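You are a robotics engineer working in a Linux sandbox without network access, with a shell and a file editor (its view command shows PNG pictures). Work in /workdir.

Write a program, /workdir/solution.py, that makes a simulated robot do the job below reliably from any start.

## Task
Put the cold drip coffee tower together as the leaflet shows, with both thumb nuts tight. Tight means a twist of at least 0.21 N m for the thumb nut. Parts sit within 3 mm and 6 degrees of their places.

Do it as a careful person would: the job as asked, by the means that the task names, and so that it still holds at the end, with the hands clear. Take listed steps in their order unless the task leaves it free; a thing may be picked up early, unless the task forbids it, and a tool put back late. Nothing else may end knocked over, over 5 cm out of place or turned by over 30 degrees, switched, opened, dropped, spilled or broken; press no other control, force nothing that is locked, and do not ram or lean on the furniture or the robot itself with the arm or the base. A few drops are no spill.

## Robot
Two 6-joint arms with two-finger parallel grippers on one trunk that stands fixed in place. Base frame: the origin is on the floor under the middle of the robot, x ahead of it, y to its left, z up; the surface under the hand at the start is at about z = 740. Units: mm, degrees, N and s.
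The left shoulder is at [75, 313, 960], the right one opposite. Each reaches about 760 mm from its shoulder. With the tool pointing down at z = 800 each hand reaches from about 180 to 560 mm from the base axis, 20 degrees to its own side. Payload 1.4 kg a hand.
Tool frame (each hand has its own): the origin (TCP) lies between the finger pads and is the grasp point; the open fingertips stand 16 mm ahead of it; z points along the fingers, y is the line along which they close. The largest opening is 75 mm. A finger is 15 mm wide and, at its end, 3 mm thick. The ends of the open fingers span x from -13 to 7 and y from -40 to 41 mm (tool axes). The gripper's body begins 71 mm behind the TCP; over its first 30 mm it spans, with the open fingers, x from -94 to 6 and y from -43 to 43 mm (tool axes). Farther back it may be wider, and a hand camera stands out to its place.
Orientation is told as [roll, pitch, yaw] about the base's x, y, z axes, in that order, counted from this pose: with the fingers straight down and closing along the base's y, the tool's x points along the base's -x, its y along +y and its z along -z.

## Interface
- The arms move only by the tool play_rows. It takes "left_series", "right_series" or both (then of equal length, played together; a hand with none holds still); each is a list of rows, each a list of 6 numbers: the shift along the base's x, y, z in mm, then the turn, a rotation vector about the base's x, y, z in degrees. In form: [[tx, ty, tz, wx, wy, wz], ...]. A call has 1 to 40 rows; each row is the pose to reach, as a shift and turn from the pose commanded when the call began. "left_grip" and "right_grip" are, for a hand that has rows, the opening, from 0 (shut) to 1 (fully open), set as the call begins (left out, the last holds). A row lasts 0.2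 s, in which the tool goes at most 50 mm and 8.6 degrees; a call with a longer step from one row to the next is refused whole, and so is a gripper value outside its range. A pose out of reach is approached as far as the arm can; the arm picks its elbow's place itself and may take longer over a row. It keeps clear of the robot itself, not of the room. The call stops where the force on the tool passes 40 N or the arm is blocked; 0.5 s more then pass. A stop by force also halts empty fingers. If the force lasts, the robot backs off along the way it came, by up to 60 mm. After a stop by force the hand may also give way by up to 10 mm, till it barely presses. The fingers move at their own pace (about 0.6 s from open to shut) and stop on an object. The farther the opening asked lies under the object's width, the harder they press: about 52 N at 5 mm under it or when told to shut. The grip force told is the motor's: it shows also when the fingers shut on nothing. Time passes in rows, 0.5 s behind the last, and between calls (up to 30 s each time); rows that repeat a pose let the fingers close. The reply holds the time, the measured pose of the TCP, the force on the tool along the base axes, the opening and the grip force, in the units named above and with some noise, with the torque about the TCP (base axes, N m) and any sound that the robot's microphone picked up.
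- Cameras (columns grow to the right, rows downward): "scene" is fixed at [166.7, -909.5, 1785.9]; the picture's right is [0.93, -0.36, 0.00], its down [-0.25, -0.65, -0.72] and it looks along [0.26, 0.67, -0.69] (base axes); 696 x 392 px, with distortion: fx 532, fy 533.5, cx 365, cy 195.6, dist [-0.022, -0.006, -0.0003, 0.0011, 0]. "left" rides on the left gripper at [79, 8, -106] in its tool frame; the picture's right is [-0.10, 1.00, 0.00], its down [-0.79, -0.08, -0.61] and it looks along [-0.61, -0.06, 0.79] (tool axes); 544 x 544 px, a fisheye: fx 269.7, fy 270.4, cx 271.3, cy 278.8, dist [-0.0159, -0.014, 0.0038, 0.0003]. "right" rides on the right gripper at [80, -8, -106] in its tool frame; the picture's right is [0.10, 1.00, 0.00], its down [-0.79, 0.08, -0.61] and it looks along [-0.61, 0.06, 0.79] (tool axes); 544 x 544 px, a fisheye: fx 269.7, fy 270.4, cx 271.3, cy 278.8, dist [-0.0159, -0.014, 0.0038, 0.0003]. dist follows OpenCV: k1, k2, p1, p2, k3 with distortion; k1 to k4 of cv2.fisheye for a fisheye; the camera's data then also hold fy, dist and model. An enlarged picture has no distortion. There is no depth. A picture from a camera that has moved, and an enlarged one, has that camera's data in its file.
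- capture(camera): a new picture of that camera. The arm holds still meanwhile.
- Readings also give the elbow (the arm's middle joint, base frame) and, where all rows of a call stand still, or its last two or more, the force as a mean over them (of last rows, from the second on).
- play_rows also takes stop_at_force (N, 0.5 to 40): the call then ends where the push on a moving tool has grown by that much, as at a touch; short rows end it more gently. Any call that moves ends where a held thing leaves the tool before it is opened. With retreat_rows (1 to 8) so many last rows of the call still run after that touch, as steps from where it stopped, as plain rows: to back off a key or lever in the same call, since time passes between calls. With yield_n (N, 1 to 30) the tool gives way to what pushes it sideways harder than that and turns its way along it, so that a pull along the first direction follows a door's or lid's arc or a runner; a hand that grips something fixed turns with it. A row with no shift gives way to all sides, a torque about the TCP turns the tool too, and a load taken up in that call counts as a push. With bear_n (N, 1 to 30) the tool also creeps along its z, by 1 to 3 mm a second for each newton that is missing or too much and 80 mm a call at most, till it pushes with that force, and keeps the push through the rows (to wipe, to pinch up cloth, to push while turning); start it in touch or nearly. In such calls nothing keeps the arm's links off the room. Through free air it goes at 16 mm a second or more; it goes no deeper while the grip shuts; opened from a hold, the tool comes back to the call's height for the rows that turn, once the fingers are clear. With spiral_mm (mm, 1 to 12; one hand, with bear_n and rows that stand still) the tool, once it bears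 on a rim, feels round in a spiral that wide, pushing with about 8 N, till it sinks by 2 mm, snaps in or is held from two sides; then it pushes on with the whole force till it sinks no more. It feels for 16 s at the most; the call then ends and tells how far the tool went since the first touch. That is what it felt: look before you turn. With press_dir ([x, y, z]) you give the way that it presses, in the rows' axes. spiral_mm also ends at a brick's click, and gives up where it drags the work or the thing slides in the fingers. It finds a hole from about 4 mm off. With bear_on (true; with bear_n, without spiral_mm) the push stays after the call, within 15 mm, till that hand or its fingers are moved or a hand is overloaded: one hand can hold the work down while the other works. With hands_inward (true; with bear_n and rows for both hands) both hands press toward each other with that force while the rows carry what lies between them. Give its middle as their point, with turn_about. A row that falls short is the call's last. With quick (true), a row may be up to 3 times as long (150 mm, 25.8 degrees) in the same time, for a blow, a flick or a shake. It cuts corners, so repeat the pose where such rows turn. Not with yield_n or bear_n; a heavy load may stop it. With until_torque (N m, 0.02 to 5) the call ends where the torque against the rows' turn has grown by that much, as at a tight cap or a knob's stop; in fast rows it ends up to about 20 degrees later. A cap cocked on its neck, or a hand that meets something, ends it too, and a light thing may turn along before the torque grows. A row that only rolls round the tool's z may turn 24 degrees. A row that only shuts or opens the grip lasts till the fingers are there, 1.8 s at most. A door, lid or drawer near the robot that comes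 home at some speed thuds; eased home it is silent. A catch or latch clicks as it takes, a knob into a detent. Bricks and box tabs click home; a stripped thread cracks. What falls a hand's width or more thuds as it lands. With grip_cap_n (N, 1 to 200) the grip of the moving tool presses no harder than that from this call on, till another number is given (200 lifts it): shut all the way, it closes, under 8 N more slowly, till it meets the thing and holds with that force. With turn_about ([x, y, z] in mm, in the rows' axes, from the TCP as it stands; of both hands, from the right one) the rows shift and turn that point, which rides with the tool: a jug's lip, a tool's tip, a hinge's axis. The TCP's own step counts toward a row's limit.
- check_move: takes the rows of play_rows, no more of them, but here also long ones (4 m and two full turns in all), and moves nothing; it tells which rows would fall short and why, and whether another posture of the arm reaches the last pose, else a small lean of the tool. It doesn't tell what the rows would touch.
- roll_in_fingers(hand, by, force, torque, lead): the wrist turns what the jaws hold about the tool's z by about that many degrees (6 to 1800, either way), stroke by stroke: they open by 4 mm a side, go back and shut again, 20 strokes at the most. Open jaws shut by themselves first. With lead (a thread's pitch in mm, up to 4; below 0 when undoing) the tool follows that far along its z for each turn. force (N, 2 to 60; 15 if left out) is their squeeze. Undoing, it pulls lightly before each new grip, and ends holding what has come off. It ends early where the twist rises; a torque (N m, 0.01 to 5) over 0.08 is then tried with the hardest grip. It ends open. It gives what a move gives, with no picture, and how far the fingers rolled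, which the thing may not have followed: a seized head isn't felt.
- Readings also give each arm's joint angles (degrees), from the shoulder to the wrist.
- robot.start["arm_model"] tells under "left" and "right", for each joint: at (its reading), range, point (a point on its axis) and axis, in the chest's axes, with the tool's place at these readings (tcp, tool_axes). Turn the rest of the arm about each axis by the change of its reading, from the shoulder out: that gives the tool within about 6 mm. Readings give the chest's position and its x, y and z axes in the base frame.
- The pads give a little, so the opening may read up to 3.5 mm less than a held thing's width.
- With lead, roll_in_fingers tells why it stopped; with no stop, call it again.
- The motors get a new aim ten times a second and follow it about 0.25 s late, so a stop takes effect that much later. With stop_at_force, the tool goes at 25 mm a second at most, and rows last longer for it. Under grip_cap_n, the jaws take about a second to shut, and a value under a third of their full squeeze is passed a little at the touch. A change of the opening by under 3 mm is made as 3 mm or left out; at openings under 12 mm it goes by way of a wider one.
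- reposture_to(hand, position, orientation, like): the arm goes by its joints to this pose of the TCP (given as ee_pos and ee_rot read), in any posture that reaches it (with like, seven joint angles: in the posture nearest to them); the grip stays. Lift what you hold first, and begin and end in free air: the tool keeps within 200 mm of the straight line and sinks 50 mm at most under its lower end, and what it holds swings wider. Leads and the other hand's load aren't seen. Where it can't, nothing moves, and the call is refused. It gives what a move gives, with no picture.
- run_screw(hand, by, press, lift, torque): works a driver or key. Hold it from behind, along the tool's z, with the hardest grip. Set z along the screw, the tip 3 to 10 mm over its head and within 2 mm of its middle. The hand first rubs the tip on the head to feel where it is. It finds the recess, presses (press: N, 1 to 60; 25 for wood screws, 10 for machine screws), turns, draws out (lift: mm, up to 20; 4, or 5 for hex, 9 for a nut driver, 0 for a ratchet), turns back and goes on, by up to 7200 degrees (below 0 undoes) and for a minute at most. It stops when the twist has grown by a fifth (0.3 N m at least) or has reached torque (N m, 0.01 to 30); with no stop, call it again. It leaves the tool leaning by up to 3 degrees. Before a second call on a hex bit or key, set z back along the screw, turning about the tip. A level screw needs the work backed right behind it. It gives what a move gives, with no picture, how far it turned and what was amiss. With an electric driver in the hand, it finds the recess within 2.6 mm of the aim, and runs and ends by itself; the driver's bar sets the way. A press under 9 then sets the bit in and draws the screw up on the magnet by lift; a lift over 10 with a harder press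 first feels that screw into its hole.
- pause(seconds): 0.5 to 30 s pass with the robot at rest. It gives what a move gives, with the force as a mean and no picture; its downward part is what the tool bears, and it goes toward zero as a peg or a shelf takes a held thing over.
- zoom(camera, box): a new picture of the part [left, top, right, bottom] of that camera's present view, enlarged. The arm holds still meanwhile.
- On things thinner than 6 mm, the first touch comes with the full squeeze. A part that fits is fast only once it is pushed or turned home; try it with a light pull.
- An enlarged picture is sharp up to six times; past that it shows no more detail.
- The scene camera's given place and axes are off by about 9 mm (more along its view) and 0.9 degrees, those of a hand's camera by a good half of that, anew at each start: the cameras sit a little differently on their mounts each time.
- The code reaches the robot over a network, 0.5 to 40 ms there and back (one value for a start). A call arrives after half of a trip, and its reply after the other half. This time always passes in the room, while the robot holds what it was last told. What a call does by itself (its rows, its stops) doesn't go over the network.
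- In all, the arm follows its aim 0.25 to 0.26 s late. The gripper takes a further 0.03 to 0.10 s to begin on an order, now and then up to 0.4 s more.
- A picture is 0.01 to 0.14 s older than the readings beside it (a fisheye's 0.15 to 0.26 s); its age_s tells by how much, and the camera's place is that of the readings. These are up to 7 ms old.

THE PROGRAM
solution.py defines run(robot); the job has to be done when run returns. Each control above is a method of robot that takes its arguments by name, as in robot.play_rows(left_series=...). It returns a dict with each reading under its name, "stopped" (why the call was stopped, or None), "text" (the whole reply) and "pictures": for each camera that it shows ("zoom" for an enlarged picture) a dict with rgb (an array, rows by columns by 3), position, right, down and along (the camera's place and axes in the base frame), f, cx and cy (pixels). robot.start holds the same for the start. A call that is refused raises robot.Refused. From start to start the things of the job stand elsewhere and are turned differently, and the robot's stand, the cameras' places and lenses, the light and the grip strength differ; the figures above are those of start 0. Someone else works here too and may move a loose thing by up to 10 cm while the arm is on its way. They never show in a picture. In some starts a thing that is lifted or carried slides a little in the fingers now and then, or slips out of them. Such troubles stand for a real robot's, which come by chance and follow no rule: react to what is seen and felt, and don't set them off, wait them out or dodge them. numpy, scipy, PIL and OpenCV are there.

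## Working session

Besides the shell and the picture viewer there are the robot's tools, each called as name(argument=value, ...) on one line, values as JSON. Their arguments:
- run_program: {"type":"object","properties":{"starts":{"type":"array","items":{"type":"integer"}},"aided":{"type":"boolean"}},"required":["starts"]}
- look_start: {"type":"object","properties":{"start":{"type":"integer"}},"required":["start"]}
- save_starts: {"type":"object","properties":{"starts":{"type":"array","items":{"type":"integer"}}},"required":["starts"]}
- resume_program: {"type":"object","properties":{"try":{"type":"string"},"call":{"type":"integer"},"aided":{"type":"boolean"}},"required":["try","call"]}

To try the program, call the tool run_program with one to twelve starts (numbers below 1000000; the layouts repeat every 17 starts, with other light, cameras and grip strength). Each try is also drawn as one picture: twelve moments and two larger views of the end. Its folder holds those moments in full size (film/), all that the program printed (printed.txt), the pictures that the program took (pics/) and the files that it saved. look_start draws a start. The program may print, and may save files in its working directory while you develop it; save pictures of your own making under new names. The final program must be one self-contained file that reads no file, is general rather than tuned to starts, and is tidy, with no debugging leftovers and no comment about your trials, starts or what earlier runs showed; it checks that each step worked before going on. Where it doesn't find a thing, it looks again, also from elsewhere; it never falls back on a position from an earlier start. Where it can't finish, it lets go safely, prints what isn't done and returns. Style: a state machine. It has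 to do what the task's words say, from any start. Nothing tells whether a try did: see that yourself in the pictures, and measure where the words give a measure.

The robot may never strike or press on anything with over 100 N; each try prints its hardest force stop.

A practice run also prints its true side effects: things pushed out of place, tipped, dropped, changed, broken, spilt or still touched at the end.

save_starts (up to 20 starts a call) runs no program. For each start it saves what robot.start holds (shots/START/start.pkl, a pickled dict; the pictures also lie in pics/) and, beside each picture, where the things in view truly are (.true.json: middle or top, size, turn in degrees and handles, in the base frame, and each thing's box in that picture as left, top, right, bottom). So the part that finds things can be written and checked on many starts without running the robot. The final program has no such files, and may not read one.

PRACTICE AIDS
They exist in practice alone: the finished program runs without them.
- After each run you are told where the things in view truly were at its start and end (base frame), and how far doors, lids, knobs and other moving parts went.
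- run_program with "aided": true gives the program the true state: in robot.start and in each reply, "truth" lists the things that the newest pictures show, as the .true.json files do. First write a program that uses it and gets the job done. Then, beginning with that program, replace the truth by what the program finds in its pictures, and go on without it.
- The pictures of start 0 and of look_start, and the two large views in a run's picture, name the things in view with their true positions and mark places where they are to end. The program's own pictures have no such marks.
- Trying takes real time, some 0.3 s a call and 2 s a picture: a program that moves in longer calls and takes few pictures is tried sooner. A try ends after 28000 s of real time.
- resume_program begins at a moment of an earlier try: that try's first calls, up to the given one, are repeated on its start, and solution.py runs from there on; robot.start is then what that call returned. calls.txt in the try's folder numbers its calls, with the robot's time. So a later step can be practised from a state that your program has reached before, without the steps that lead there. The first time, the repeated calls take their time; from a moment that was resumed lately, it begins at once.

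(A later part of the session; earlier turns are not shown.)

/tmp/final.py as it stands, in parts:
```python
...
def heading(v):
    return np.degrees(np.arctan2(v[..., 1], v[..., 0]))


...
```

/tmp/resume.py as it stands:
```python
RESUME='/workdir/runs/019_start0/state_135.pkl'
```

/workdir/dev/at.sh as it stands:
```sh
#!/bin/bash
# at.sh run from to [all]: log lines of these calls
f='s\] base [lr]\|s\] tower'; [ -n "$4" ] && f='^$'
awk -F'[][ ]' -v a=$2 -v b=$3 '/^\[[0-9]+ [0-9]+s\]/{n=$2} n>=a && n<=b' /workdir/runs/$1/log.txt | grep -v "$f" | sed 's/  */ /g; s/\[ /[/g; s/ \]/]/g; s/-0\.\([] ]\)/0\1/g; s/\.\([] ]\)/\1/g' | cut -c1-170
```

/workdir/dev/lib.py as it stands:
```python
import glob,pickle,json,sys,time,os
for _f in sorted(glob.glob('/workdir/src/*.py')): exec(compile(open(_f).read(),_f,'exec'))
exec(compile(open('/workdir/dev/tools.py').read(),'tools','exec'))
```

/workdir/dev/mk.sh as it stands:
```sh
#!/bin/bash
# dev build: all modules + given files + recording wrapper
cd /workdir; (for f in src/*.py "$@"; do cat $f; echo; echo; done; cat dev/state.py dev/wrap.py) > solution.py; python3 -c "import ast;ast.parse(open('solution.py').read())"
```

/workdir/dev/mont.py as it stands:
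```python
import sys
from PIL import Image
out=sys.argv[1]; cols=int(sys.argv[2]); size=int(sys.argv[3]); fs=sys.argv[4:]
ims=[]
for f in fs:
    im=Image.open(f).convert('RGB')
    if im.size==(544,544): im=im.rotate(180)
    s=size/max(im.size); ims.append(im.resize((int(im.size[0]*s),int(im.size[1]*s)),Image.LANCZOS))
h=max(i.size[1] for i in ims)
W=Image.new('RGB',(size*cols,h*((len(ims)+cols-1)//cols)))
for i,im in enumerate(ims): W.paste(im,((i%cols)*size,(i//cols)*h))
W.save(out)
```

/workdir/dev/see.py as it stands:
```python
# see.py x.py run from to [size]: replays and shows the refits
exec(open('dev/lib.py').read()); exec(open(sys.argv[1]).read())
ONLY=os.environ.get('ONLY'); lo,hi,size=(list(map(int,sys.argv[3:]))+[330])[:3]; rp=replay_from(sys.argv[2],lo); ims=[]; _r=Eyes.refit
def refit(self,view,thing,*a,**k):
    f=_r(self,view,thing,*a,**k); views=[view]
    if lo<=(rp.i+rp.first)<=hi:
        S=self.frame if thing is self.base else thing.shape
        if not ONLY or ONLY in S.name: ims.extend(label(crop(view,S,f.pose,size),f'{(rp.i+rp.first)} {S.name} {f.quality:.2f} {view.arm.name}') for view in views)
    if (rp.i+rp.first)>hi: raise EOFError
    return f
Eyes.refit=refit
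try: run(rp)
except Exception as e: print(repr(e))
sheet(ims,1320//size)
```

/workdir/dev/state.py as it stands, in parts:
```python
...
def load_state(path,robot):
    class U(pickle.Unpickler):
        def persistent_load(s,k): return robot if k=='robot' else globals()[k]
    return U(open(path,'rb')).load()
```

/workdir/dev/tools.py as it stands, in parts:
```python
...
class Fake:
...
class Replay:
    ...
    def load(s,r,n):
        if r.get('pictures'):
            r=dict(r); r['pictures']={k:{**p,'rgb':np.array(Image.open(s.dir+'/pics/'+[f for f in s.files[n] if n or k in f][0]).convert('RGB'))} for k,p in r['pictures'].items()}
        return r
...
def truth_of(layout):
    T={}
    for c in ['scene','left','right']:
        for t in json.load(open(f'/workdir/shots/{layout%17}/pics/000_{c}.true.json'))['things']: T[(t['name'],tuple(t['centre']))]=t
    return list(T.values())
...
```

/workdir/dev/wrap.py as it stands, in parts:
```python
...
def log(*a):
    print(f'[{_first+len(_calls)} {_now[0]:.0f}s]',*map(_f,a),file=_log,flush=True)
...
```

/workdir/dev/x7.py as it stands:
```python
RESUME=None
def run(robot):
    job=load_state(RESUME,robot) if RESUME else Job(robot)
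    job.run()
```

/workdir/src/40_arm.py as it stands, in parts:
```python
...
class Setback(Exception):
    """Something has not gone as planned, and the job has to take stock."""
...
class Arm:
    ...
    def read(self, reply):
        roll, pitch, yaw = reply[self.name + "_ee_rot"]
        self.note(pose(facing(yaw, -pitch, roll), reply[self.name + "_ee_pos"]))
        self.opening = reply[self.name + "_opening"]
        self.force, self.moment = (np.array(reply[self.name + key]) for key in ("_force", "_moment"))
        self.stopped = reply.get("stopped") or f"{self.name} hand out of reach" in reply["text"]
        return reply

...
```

```bash
cd /workdir; cat > dev/sum.sh <<'E'
#!/bin/bash
# sum.sh NNN: setbacks of all tries of a run
for d in /workdir/runs/$1_*; do echo "== $(basename $d) $(grep -c 'SLIDE_BASE' $d/log.txt) pulls"; grep "SETBACK\|stopped\|touching\|REFUSED\|-- DRAG\|True$" $d/log.txt | grep -v "stroke" | sed "s/SETBACK Setback(//; s/  */ /g; s/\[ /[/g; s/ \]/]/g" | cut -c1-130; done
E
chmod +x dev/sum.sh; dev/sum.sh 037
```

```text
== 037_start0 2 pulls
[341 307s] 'the fingers have missed the sleeve') 
[811 660s] 'the fingers have missed the shelf') 
[834 672s] -- DRAG
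[1111 1093s] stopped play_rows stopped in row 17 (left hand): the torque grew by the amount asked; the commanded pose is now the m
[1367 1500s] stopped play_rows stopped in row 18 (right hand): the torque grew by the amount asked; the commanded pose is now the 
== 037_start10 6 pulls
[95 29s] move thumb nut 16.71 [376.1 -45.2 749.4] 2.4 to [478. 207. 740.] 0.0 True
[197 182s] stopped play_rows stopped in row 22 (left hand): the held thing left the tool; the commanded pose is now the measured o
[197 182s] 'the left hand was stopped') 
[958 753s] 'the sleeve is not seated') 
[1093 881s] 'the shelf has turned too far in the fingers') 
== 037_start13 3 pulls
[1099 1037s] stopped play_rows stopped in row 11 (left hand): the torque grew by the amount asked; the commanded pose is now the m
[1346 1446s] stopped play_rows stopped in row 36 (right hand): the torque grew by the amount asked; the commanded pose is now the 
[1404 1488s] move tank 27.03 [620.4 -76.8 768.5] 90.87 to [488.5 -57. 768.] 90.0 True
[1419 1507s] stopped play_rows stopped in row 6 (right hand): the held thing left the tool; the commanded pose is now the measured
[1419 1507s] 'the tank has slipped out of the fingers') 
== 037_start2 2 pulls
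[96 27s] move shelf 16.06 [535. 173.3 755.] 0.31 to [343. 522. 740.] 0.0 True
[519 445s] 'no grip on the filter cup is free') 
[541 457s] 'no grip on the filter cup is free') 
== 037_start4 2 pulls
[96 30s] move thumb nut 15.82 [365. -30.1 750.2] 0.24 to [400. -399. 740.] 0.0 True
[286 235s] 'the sleeve has moved') 
[520 427s] touching [3.2 3. 10.4 -0. -1.2 0.1] [1. -0.2 2.3 0.1 -0.1 -0.1]
[956 744s] 'the thumb nut has not caught the thread') 
[1127 1077s] stopped play_rows stopped in row 15 (right hand): the torque grew by the amount asked; the commanded pose is now the 
[1386 1471s] stopped play_rows stopped in row 14 (left hand): the torque grew by the amount asked; the commanded pose is now the m
== 037_start5 2 pulls
[96 27s] move thumb nut 16.4 [379.9 135.3 762.2] 1.87 to [292. 309. 740.] 0.0 True
[330 289s] 'the fingers have missed the sleeve') 
[525 453s] move filter cup 30.99 [649. -450. 767.9] 69.49 to [460. -51.1 756.9] 70.0 True
[980 777s] touching [-3.7 7. -8.9 0.1 1.2 0.3] [-0.7 1.4 -1.6 0.3 0.1 0.2]
[1171 1125s] stopped play_rows stopped in row 17 (right hand): the torque grew by the amount asked; the commanded pose is now the 
[1409 1512s] stopped play_rows stopped in row 13 (left hand): the torque grew by the amount asked; the commanded pose is now the m
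== 037_start8 3 pulls
[119 72s] move sleeve 20.3 [411. 112.6 789.3] 1.42 to [270.5 -328.2 750.] 90.0 True
[140 108s] move thumb nut 15.82 [430.8 10.7 756.7] 1.02 to [340. 270. 740.] 0.0 True
[276 266s] 'the carafe is not where it was') 
[391 343s] touching [-0.5 7.9 -9.4 0.9 1.1 1.8] [-0.9 2.1 -3.2 0.2 0.5 0.6]
[395 348s] 'the fingers have missed the sleeve') 
[651 520s] 'the shelf is not where it was') 
[783 618s] move filter cup 28.8 [734.9 -140.7 774.7] 143.81 to [277. -431. 756.9] 70.0 True
[787 634s] 'the filter cup is not where it was') 
[809 641s] 'no grip on the filter cup is free') 
[831 656s] move filter cup 32.47 [720.2 -161.6 782.2] 138.51 to [277. -431. 756.9] 70.0 True
[835 674s] 'the filter cup is not where it was') 
[857 683s] move filter cup 35.97 [715.1 -102.1 784.9] 143.93 to [277. -431. 756.9] 70.0 True
[861 700s] 'the filter cup is not where it was') 
[954 729s] move filter cup 25.68 [339.1 -331.4 767.8] 69.98 to [292. -206.9 756.9] 70.0 True
[1269 986s] 'the shelf is not where it was') 
[1576 1426s] stopped play_rows stopped in row 16 (right hand): the torque grew by the amount asked; the commanded pose is now the 
[1844 1827s] stopped play_rows stopped in row 15 (left hand): the torque grew by the amount asked; the commanded pose is now the m
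[1901 1865s] move tank 27.59 [694.4 -369.1 775.9] 65.06 to [253. -259.5 768.] 90.0 True
[2076 2024s] 'the lid is not seated') 
```

View /workdir/runs/037_start8/film.png

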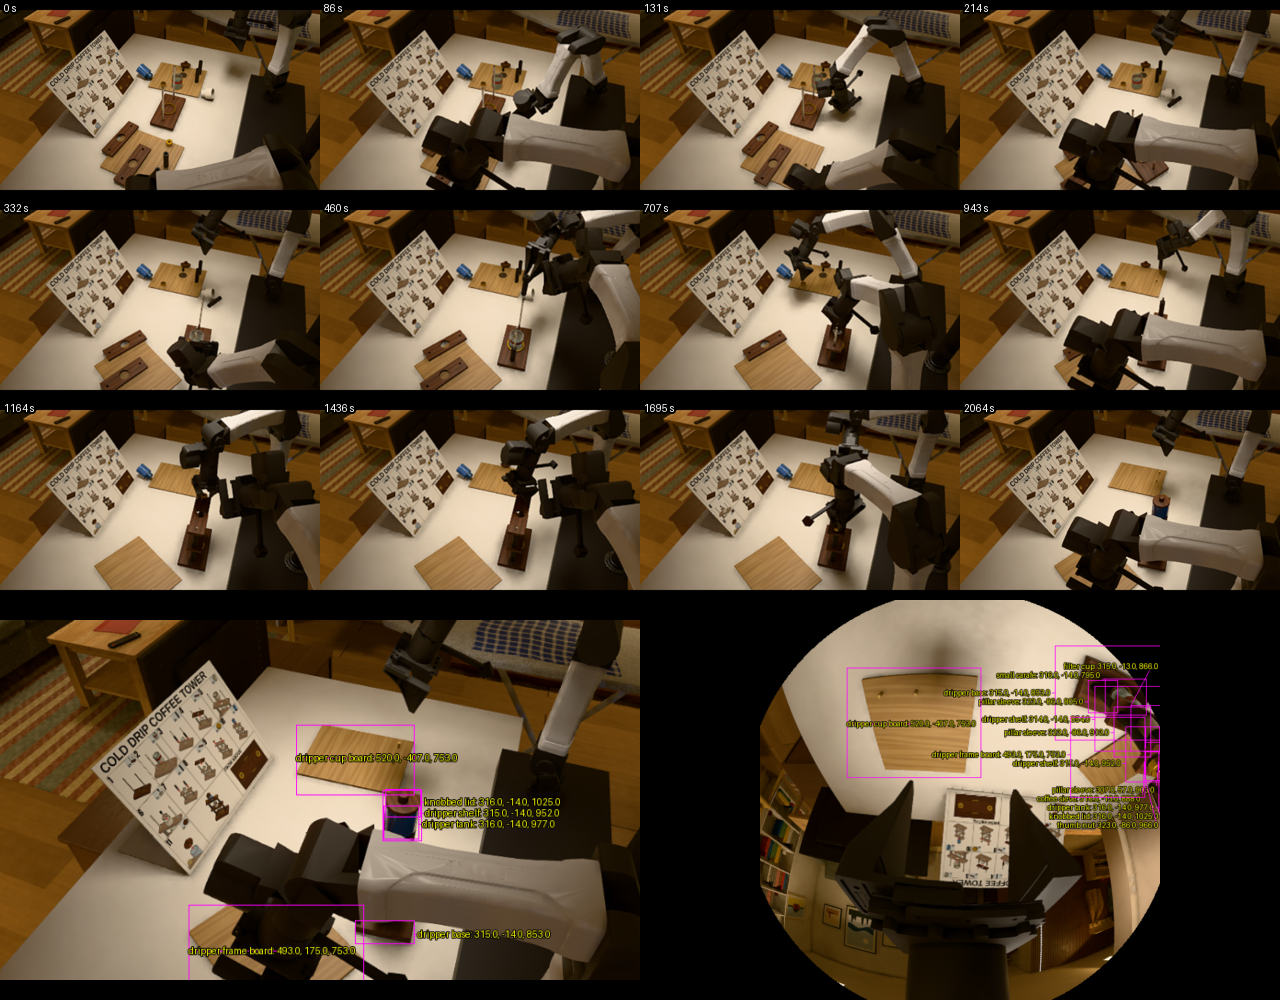

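```bash
cd /workdir && export OMP_NUM_THREADS=1 OPENBLAS_NUM_THREADS=1 && dev/at.sh 037_start8 0 276 | grep -v "CHOOSE\|fingers"; cat > dev/t.py <<'E'
exec(open('dev/lib.py').read())
for d in sorted(glob.glob('runs/03[67]_*')):
    ns=sorted(int(f[6:-4]) for f in os.listdir(d) if f.startswith('state_'))
    if ns:
        job=load_state(f'{d}/state_{ns[0]}.pkl',Fake({})); s=int(d.split('start')[1])
        print(d,[(b[:3,3].round(),round(heading(b[:3,0]))) for b in job.room.boards],[(t['centre'],t['yaw']) for t in truth_of(s) if 'board' in t['name']])
E
python3 dev/t.py
```

```text
[0 0s] -- SURVEY
[9 6s] search base left 0.47
[48 15s] search base left 0.58
[56 19s] search base right 0.72
[93 28s] search base right 0.68
[96 28s] found carafe 0.45 [504.1 -341.8 781.7] 0.34 -25.65
[96 28s] found tank 0.6 [694.4 -369.1 775.9] 65.06 -14.08
[96 28s] found shelf 0.76 [532.9 149 748.8] 0.96 85.2
[96 28s] found shelf 0.75 [632 53.6 747.7] 1.08 45.83
[96 28s] found sleeve 0.76 [415 -409.9 792.7] 0.17 118.21
[96 28s] found sleeve 0.74 [416.2 -479.2 792.3] 0.43 120.73
[96 28s] found sleeve 0.61 [419.4 178.2 784.3] 0.31 75.35
[96 28s] found sleeve 0.52 [411 112.6 789.3] 1.42 86.11
[96 28s] found lid 0.56 [505.9 -523.7 764.2] 17.94 -90.39
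[96 28s] found thumb nut 0.7 [573.4 -326.8 757.7] 1.8 159.43
[96 28s] found thumb nut 0.6 [430.8 10.7 756.7] 1.02 -8.12
[96 28s] found sieve 0.75 [497.2 -436.2 771.8] 0.87 -0.7
[96 28s] -- SEARCH
[119 72s] found filter cup 0.41 [734.9 -140.7 774.7] 143.81 177.03
[119 72s] -- TAKE
[119 72s] move sleeve 20.3 [411 112.6 789.3] 1.42 to [270.5 -328.2 750] 90.0 True
[123 86s] take sleeve right pitch 70.0 0.89 0.98 [-1.7 2.2 3 3.3 0.2 2.5] [49 39.3 123.6 -52.8 -5.3 -4.9]
[125 90s] arrived [-0.8 0.6 0.3 -0.3 0.2 -0.2]
[126 91s] gripped 17.9 [-0.3 0.7 -0.6 0.1 0.1 -0.1]
[127 93s] -- SET_DOWN
[131 97s] held [0.89] [0.71] [-1.3 -1.3 1.5 -0.9 0.5] [0 0 0] 17.9
[137 105s] set down [0.8 -2 0] [-0.6 1.6 -4.3 0.6 0 -0.3]
[140 108s] -- TAKE
[140 108s] move thumb nut 15.82 [430.8 10.7 756.7] 1.02 to [340 270 740] 0.0 True
[144 120s] take thumb nut left pitch 25.0 0.71 1.0 [10 -7.1 -14 -0.4 0.7 -2.6] [-39.1 39.6 98.5 19.2 -1.9 -4.9]
[146 124s] arrived [0.5 0.6 -0.1 0.2 0.1 0.1]
[147 125s] gripped 26.6 [1.1 -0.5 0.4 0 -0.1 -0.1]
[148 127s] -- SET_DOWN
[152 131s] held [0.68] [0.7] [3.4 -3.7 -7 -2 -2.4] [0 0 0] 26.6
[156 136s] set down [0.5 0.1 -5.5] [-0.3 -1.1 0.7 0 0.5 -0.1]
[159 140s] -- SLIDE_BASE
[159 140s] pull right 1 2.46 [489.7 -161.5 89.1] [352.5 26.7 128.1]
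[168 148s] near 0.67 0.7 [0.6 4.8 -2.4 1.3 0.3 0.1]
[171 154s] gripped 7.7 [2.2 -0.1 -0.3 0.1 0 -0.2]
[172 160s] pulled [18.3 -9.2 1.9 0 -1 -4.4] [3.3 -2.3 3.3]
[173 161s] pulled [2.9 0.2 2.1 -0.1 -0.8 -4.5] [5.1 -1.4 0.4] 6.4
[175 164s] expected [355.8 26.2] 128.14
[180 173s] -- FIND_BASE
[185 177s] search base left 0.62
[193 182s] search base right 0.64
[198 186s] -- SLIDE_BASE
[198 186s] pull right 1 2.53 [368.5 32.5 154] [345.7 68.7 138.2]
[206 191s] near 0.68 0.79 [-0.3 2.2 2.7 1.3 0.2 -0.5]
[209 197s] gripped 7.7 [0 0.6 -0.8 0.1 -0.1 0.2]
[210 199s] pulled [11.8 -13.5 -5.7 -1.5 0 -3.3] [0.7 -7.5 3.9]
[211 201s] pulled [4.8 0 -6.8 -1.8 0 -3.9] [1.4 -6 2.1] 5.8
[213 204s] expected [351.2 68.9] 138.23
[218 213s] -- FIND_BASE
[223 217s] search base left 0.55
[231 222s] search base right 0.64
[236 225s] -- SLIDE_BASE
[236 225s] pull right -1 3.27 [352.9 52.9 143.3] [319.4 -11.5 93.7]
[242 229s] near 0.6 0.69 [0.5 3.9 5 0.5 -0.5 -0.1]
[245 234s] gripped 7.5 [0.4 0.6 0.3 -0.1 -0.2 0]
[246 238s] pulled [3.9 0.2 -5.8 -0.8 0.2 -0.8] [1.3 2.6 -0.2]
[247 239s] pulled [-1.3 -1.7 -5.5 -1 0.2 -1] [2 0.4 0.1] 7.8
[249 242s] expected [318.1 -13.3] 93.66
[254 251s] -- FIND_BASE
[259 255s] search base left 0.62
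[267 260s] search base right 0.64
[272 263s] -- TAKE
[272 263s] move carafe 6.99 [504.1 -341.8 781.7] 0.34 to [317.1 -13 762] 0.0 False
[276 266s] take carafe right pitch 20.0 0.23 1.0 [0.3 0.7 -0.5 0.3 0.2 -4.7] [-4.5 39.2 94.8 26.1 0.9 -5.1]
[276 266s] SETBACK Setback('the carafe is not where it was') 
[276 266s] -- RECOVER
runs/036_start1 [(array([ 560., -205.,  740.]), 86), (array([569., 287., 742.]), 91)] [([570.0, 280.0, 753.0], -90.0)]
runs/036_start3 [(array([ 535., -313.,  742.]), 89), (array([487., 192., 742.]), 91)] [([488.0, 186.0, 753.0], -90.0), ([532.0, -317.0, 753.0], -92.0)]
runs/036_start6 [(array([ 575., -202.,  740.]), 91), (array([601., 295., 740.]), 96)] [([570.0, -206.0, 753.0], -89.0)]
runs/037_start0 [(array([ 537., -255.,  740.]), 92), (array([558., 242., 743.]), 91)] [([549.0, -253.0, 753.0], -88.0)]
runs/037_start10 [(array([533.,   4., 739.]), 89), (array([ 520., -490.,  744.]), 102)] [([514.0, -497.0, 753.0], -78.0)]
runs/037_start13 [(array([ 520., -293.,  742.]), 91), (array([500., 220., 742.]), 100)] [([520.0, -300.0, 753.0], -90.0), ([507.0, 211.0, 753.0], -81.0)]
runs/037_start2 [(array([ 576., -196.,  740.]), 90), (array([548., 275., 742.]), 95)] [([552.0, 267.0, 753.0], -86.0)]
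runs/037_start4 [(array([515., 339., 743.]), 101), (array([ 518., -178.,  741.]), 89)] [([520.0, 343.0, 753.0], -79.0), ([528.0, -173.0, 753.0], -90.0)]
runs/037_start5 [(array([ 519., -297.,  742.]), 91), (array([507., 176., 744.]), 89)] [([515.0, 173.0, 753.0], -92.0), ([520.0, -300.0, 753.0], -90.0)]
runs/037_start8 [(array([ 514., -408.,  741.]), 91)] [([520.0, -407.0, 753.0], -87.0), ([498.0, 101.0, 753.0], -94.0)]
```

```bash
cd /workdir && dev/at.sh 037_start0 328 375 | grep -v CHOOSE; echo;  dev/at.sh 037_start5 316 362 | grep -v CHOOSE; echo; dev/at.sh 037_start8 380 430 | grep -v CHOOSE; echo; dev/at.sh 037_start0 798 875 | grep -v CHOOSE; cat dev/pic.py
```

```text
[331 290s] over [0.84, 0.8] [0.95, 0.82] [0.2 -0.7 -0.3 -2.1 -0.2] [0.5 0.6 1 0.7 -0.5]
[331 290s] check sleeve 0.84 [0.2 -0.1 0] 0.24
[331 290s] -- TAKE
[331 290s] move sleeve 7.55 [437 -258.2 791.5] 0.1 to [326.2 -66.7 762] 0.0 False
[335 297s] take sleeve right pitch 72.0 0.8 1.0 [-2.9 1.5 -3.8 -2.2 -3.5 1.5] [25.6 28.2 151 -64.5 51.9 24.1]
[338 302s] arrived [0 0.5 0.7 0.1 0.1 0.2]
[339 303s] gripped 0.0 [1.2 1.1 0.7 0.1 -0.1 0.2]
[341 307s] SETBACK Setback('the fingers have missed the sleeve') 
[341 307s] -- RECOVER
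[342 308s] -- SEARCH
[366 320s] found sleeve 0.65 [432.9 -259.2 794.8] 0.28 -70.16
[366 320s] -- TAKE
[366 320s] move sleeve 8.69 [432.9 -259.2 794.8] 0.28 to [326.2 -66.7 762] 0.0 False
[370 326s] take sleeve right pitch 70.0 0.82 1.0 [2.4 1.4 -5.4 0.8 -0.6 0.6] [-9.9 23.5 156.3 -66.9 -40.7 -18.1]
[372 330s] arrived [0.2 -0.1 -0.6 0.3 -0.1 0]
[373 331s] gripped 17.7 [1 0 -0.1 0 -0.2 0.1]
[374 333s] -- LINE_UP

[320 272s] over [0.9, 0.73] [0.94, 0.9] [0.4 -1.1 -0.2 -1.9 0] [0.8 0.1 -0.1 0 0.5]
[320 272s] check sleeve 0.9 [-0.1 -0.5 0.3] 0.3
[320 272s] -- TAKE
[320 272s] move sleeve 8.01 [419.4 -298.6 794.8] 0.43 to [307.6 -86.3 762] 0.0 False
[324 279s] take sleeve right pitch 72.0 0.79 0.89 [-4.1 -2.9 -7.1 -3.1 -1.8 0.7] [18.8 27.1 154.9 -63.9 49.4 24.9]
[327 284s] arrived [-0.7 0.4 -0.8 0.1 0.3 0.1]
[328 285s] gripped 0.0 [0.8 0.5 -0.1 0.2 -0.2 0.2]
[330 289s] SETBACK Setback('the fingers have missed the sleeve') 
[330 289s] -- RECOVER
[331 290s] -- SEARCH
[356 303s] found sleeve 0.73 [418.4 -301.4 796.7] 0.28 -36.22
[356 303s] -- TAKE
[356 303s] move sleeve 9.18 [418.4 -301.4 796.7] 0.28 to [307.6 -86.3 762] 0.0 False
[360 311s] take sleeve right pitch 70.0 0.8 0.89 [-0.4 -3.7 -3.6 -4.1 -4.4 -0.3] [17.1 21.9 157.9 -61.4 43 23.1]
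[362 316s] arrived [0.7 -0.1 -0.3 0.3 0.2 0.5]

[381 321s] over [0.68, 0.64] [0.95, 0.71] [0.1 -0.9 1.8 0 0] [0.7 2.3 0.7 -0.5 0]
[381 321s] check carafe 0.68 [-0.6 -1.2 0] 0.04
[381 321s] -- TAKE
[381 321s] move sleeve 7.75 [419.4 178.2 784.3] 0.31 to [307.6 58.7 762] 0.0 False
[387 337s] take sleeve left pitch 72.0 0.49 0.98 [3.3 1.8 0.7 0.9 -3.3 0.3] [-36.9 33.5 148.5 -61.4 -49.8 -23.8]
[391 343s] touching [-0.5 7.9 -9.4 0.9 1.1 1.8] [-0.9 2.1 -3.2 0.2 0.5 0.6]
[392 344s] arrived [-0.6 2.4 -3.4 0 0.4 0.5]
[393 345s] gripped 0.0 [-0.2 0.5 0.1 0.2 0 -0.1]
[395 348s] SETBACK Setback('the fingers have missed the sleeve') 
[395 348s] -- RECOVER
[396 349s] -- SEARCH
[419 361s] found sleeve 0.72 [436.1 287.2 799.2] 0.51 -25.5
[419 361s] -- TAKE
[419 361s] move sleeve 8.69 [436.1 287.2 799.2] 0.51 to [307.6 58.7 762] 0.0 False
[423 367s] take sleeve left pitch 70.0 0.8 1.0 [-1.2 -5.2 -8 0.3 -0.4 -0.1] [13.6 24.8 153.4 -58.8 39.9 17.4]
[425 370s] arrived [0 -0.4 0.5 0 -0.1 0]
[426 371s] gripped 19.2 [1 0.6 0.5 0.1 -0.4 0.3]
[427 374s] -- LINE_UP

[802 641s] over [0.8, 0.71] [0.93, 0.92] [-0.1 -0.9 0.6 0.6 -0.5] [-0.1 1.3 1 -0.5 -0.1]
[802 641s] check sleeve 0.8 [0 -0.8 -0.1] 0.22
[802 641s] -- TAKE
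[802 641s] move shelf 12.41 [695.9 327.2 756.1] 8.68 to [324.7 3.7 946] 0.0 False
[806 648s] take shelf left pitch 46.0 0.81 1.0 [4.7 1.3 -7.9 0.6 -0.6 -0.5] [2.6 75.2 36.9 29.3 -0.4 -1.5]
[808 651s] arrived [0 0.3 2.1 -0.1 -0.1 0]
[809 657s] gripped 22.9 [-0.3 -0.2 -0.4 0 0 -0.3]
[811 660s] SETBACK Setback('the fingers have missed the shelf') 
[811 660s] -- RECOVER
[812 661s] -- SEARCH
[834 672s] found shelf 0.81 [703.9 327.9 754.3] 8.39 -4.03
[834 672s] -- DRAG
[834 672s] drag [703.9 327.9 754.3] [46.0, 88.0] [608.1 323.8 748.3]
[838 677s] take shelf left pitch 46.0 0.75 0.82 [-3.5 2.3 -4.5 -0.4 0.1 -0.1] [-2.8 69.6 52.6 18.9 -4.9 81.8]
[842 682s] arrived [-0.4 0.1 -0.4 -0.1 0.2 0]
[844 690s] -- SEARCH
[867 702s] found shelf 0.81 [623.9 325.5 754.9] 0.54 -91.08
[867 702s] -- TAKE
[867 702s] move shelf 5.93 [623.9 325.5 754.9] 0.54 to [324.7 3.7 946] 0.0 False
[871 707s] take shelf left pitch 32.0 0.79 1.0 [-3.1 0.5 -4.6 0 -0.3 0.2] [3.5 57.6 70 19.5 4.3 6.7]
[873 711s] arrived [0.4 0.7 0.9 0.1 -0.4 0]
[874 717s] gripped 25.2 [1.4 0.3 0.4 0 -0.4 0.2]
[875 719s] -- LINE_UP
# pic.py run cols size call...: the pictures of these calls (turned upright) -> dev/m.png
exec(open('/workdir/dev/lib.py').read())
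rp=Replay(sys.argv[1]); cols,size=int(sys.argv[2]),int(sys.argv[3]); ims=[]
d='/workdir/runs/'+sys.argv[1]; first_=int(open(d+'/from.txt').read().split('_')[-1][:-4]) if os.path.exists(d+'/from.txt') else 0
for n in map(int,sys.argv[4:]):
    r=rp.load(rp.calls[n-first_-1][2],n-first_); k,p=list(r['pictures'].items())[0]; im=p['rgb'] if k=='scene' else p['rgb'][::-1,::-1]
    s=size/max(im.shape[:2]); im=cv2.resize((255*(im/255.)**.8).astype(np.uint8),None,fx=s,fy=s,interpolation=cv2.INTER_AREA)[:size,:size]
    W=np.zeros((size,size,3),np.uint8); W[:im.shape[0],:im.shape[1]]=im; ims.append(label(W,str(n)))
sheet(ims,cols)
```

```bash
cd /workdir && grep -A3 "take sleeve" runs/03[67]*/log.txt | grep "take sleeve\|gripped" | sed 's/  */ /g; s/\[ /[/g; s/ \]/]/g; s/runs.//; s/.log.txt//' | awk '/take/{split($0,a,"["); printf "%s %s %s %s [%s", $1,$5,$7,$8,a[4]} /gripped/{print " ->",$4}' | awk '$3>60'; python3 - <<'E'
import pickle
s,c=pickle.load(open('/workdir/runs/037_start0/calls.pkl','rb'))
for i in range(331,342): print(i+1,c[i][0],{k:v for k,v in c[i][1].items() if 'series' not in k},c[i][2].get('right_opening'),c[i][2].get('right_gripper_force'),c[i][2].get('right_force'))
print(c[338][2]['text'][-300:])
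E
python3 dev/see.py dev/x7.py 037_start0 332 336 600
```

```text
036_start1:[267 right 72.0 0.89 [26. 32.4 148.1 -67.3 34.9 12.3] -> 18.9
036_start1:[357 left 72.0 0.76 [-15.1 31.6 149.4 -68.6 -34.5 -13.7] -> 17.8
036_start3:[300 right 72.0 0.79 [-28.4 28.6 151.2 -62.2 -44. -21.6] -> 17.9
036_start3:[387 left 72.0 0.81 [15.1 22.1 160.9 -60.4 56.9 32.5] -> 19.0
036_start6:[275 right 72.0 0.88 [20.3 32.4 149.2 -72.5 22.1 8.] -> 18.9
036_start6:[371 left 72.0 0.77 [-5.9 33.7 146.5 -71.4 -12.2 -5.9] -> 18.9
037_start0:[253 left 72.0 0.74 [-22. 32.5 147.9 -68.2 -37.9 -16.4] -> 17.9
037_start0:[335 right 72.0 0.8 [25.6 28.2 151. -64.5 51.9 24.1] -> 0.0
037_start0:[370 right 70.0 0.82 [-9.9 23.5 156.3 -66.9 -40.7 -18.1] -> 17.7
037_start10:[440 left 72.0 0.84 [-25.1 34.1 147. -72.8 19.5 5.2] -> 19.1
037_start10:[523 right 72.0 0.88 [24.6 40.3 124.5 -46.1 -47.1 -19.4] -> 18.7
037_start13:[285 right 72.0 0.85 [18.9 27. 154. -60.8 50.4 23.1] -> 18.5
037_start13:[345 left 72.0 0.84 [19.1 21.1 154.7 -44.4 63.9 40.3] -> 18.2
037_start2:[277 right 72.0 0.81 [9.8 34.8 146.8 -69.6 -8.4 -0.6] -> 18.0
037_start2:[339 right 72.0 0.82 [-3.3 34.4 148.5 -70. -19.4 -4.3] -> 17.8
037_start4:[286 right 72.0 0.9 [-9.4 26.4 154.6 -64.9 -50.5 -28.8]037_start4:[291 right 70.0 0.87 [-17.8 22.6 154. -50.9 -57. -38.8] -> 19.0
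037_start4:[389 left 72.0 0.77 [-16. 27.5 156.1 -65.5 -50.1 -18.3] -> 17.9
037_start5:[261 left 72.0 0.81 [13.7 25.7 150.3 -48.6 59.5 33.4] -> 19.1
037_start5:[324 right 72.0 0.79 [18.8 27.1 154.9 -63.9 49.4 24.9] -> 0.0
037_start5:[360 right 70.0 0.8 [17.1 21.9 157.9 -61.4 43. 23.1] -> 17.7
037_start8:[123 right 70.0 0.89 [49. 39.3 123.6 -52.8 -5.3 -4.9] -> 17.9
037_start8:[387 left 72.0 0.49 [-36.9 33.5 148.5 -61.4 -49.8 -23.8] -> 0.0
037_start8:[423 left 70.0 0.8 [13.6 24.8 153.4 -58.8 39.9 17.4] -> 19.2
037_start8:[537 right 70.0 0.89 [23.6 36.1 119.1 39.5 15.1 -36.6] -> 17.8
332 check_move {} None None None
333 play_rows {'right_grip': 0.56} 41.9 0.1 [1.0, 0.7, 1.1]
334 capture {'camera': 'right'} None None None
335 zoom {'camera': 'right', 'box': [247, 80, 308, 236]} None None None
336 play_rows {} 41.9 0.0 [-0.3, 1.5, 4.1]
337 play_rows {} 41.9 0.1 [-0.6, 0.6, -0.3]
338 play_rows {} 41.9 0.1 [-0.4, 0.2, 0.0]
339 play_rows {'grip_cap_n': 200, 'right_grip': 0.0} 0.0 40.2 [-0.2, -0.2, 0.3]
340 play_rows {'right_grip': 0.56} 41.6 0.0 [0.0, 0.7, -0.3]
341 play_rows {} 41.6 0.2 [0.6, 0.3, -1.1]
342 pause {'seconds': 0.5} 41.6 0.1 [0.5, 0.5, -0.9]
ning: 0.0
right_gripper_force: 40.2
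right_joint angles: [30.5, 33.1, 0.0, 154.4, -76.3, 148.1, 22.7]
right_elbow: [202.1, -217.1, 1181.3]
right joints allow a turn about the tool's z of: [40.0, -140.0]
chest position: [-0.0, 0.0, 960.2]
chest axes: [[1.0, 0.0, 0.0], [0.0, 1.0, 0.0], [0.0, 0.0, 1.0]]
EOFError()
```

View /workdir/dev/m.png

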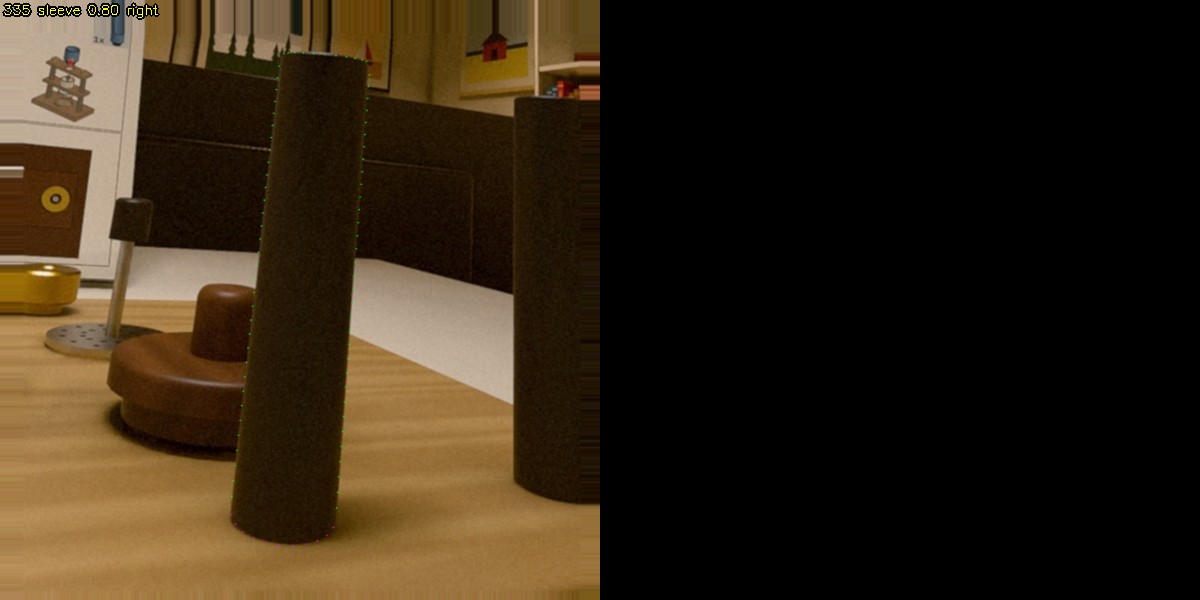

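```bash
cd /workdir && cat dev/res.sh; sed -n 333,342p runs/037_start0/calls.txt; cat > solution.py <<'E'
def run(robot):
    robot.capture(camera="right")
    r=robot.play_rows(right_series=[[0]*6]*2,right_grip=0.0,grip_cap_n=200)
    print(r['right_opening'],r['right_ee_pos'])
    robot.capture(camera="right")
    robot.capture(camera="scene")
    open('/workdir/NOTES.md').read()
E
```

```text
#!/bin/bash
# res.sh run call files...: build resuming from a checkpoint
cd /workdir; r=$1; c=$2; shift 2; echo "RESUME='/workdir/runs/$r/state_$c.pkl'" > /tmp/resume.py; dev/mk.sh "$@" /tmp/resume.py
333 297.2 s play_rows
334 297.2 s capture
335 297.3 s zoom
336 299.6 s play_rows
337 301.4 s play_rows
338 302.3 s play_rows
339 303.4 s play_rows
340 304.6 s play_rows
341 306.7 s play_rows
342 307.7 s pause
```

resume_program(try="037_start0", call=338)

```text
start 0: the program ran to its end; ended at 304 s after 4 calls; force stops 0; side effects: drip pillar4 is still touched; picture: runs/038_start0/film.png
truly, at the start (base frame, mm): dripper base middle [457.0, -9.0, 853.0], turned 156.0 degrees; pillar sleeve middle [468.0, 311.0, 791.0], turned -89.0 degrees; pillar sleeve middle [451.0, -326.0, 791.0], turned -88.0 degrees; dripper shelf middle [708.0, 332.0, 753.0], turned 107.0 degrees; pillar sleeve middle [469.0, 241.0, 791.0], turned -89.0 degrees; pillar sleeve middle [449.0, -256.0, 791.0], turned -88.0 degrees; dripper shelf middle [569.0, 243.0, 754.0], turned -90.0 degrees; small carafe middle [560.0, -350.0, 781.0], turned -39.0 degrees; filter cup middle [541.0, -180.0, 776.0], turned -85.0 degrees; coffee sieve middle [589.0, -251.0, 772.0], turned -88.0 degrees; dripper tank middle [665.0, -161.0, 789.0], turned -121.0 degrees; knobbed lid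 middle [506.0, -262.0, 763.0], turned 4.0 degrees; thumb nut middle [447.0, 177.0, 756.0], turned 152.0 degrees; thumb nut middle [650.0, -234.0, 756.0], turned -11.0 degrees; dripper cup board middle [549.0, -253.0, 753.0], turned -88.0 degrees
truly, at the end (base frame, mm): dripper base middle [333.0, 6.0, 853.0], turned 94.0 degrees; pillar sleeve middle [468.0, 311.0, 791.0], turned -89.0 degrees; pillar sleeve middle [452.0, -326.0, 791.0], turned -88.0 degrees; dripper shelf middle [708.0, 332.0, 753.0], turned 107.0 degrees; pillar sleeve middle [329.0, 77.0, 805.0], turned 166.0 degrees; pillar sleeve middle [451.0, -258.0, 792.0], turned -83.0 degrees; dripper shelf middle [569.0, 243.0, 754.0], turned -90.0 degrees; small carafe middle [334.0, 6.0, 795.0], turned -27.0 degrees; filter cup middle [541.0, -180.0, 776.0], turned -85.0 degrees; coffee sieve middle [589.0, -251.0, 772.0], turned -88.0 degrees; dripper tank middle [665.0, -161.0, 789.0], turned -121.0 degrees; knobbed lid middle [506.0, -262.0, 763.0], turned 4.0 degrees; thumb nut middle [447.0, 177.0, 756.0], turned 152.0 degrees; thumb nut middle [650.0, -234.0, 756.0], turned -11.0 degrees; dripper cup board middle [549.0, -253.0, 753.0], turned -88.0 degrees; dripper frame board middle [569.0, 243.0, 753.0], turned -89.0 degrees
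0.0 [421.2, -240.8, 828.4]
```

```bash
cd /workdir && ls runs/038_start0/pics; python3 dev/mont.py dev/m.png 2 600 $(ls runs/038_start0/pics/*right.png | tail -2)
```

```text
369_right.json
369_right.png
372_right.json
372_right.png
373_scene.json
373_scene.png
```

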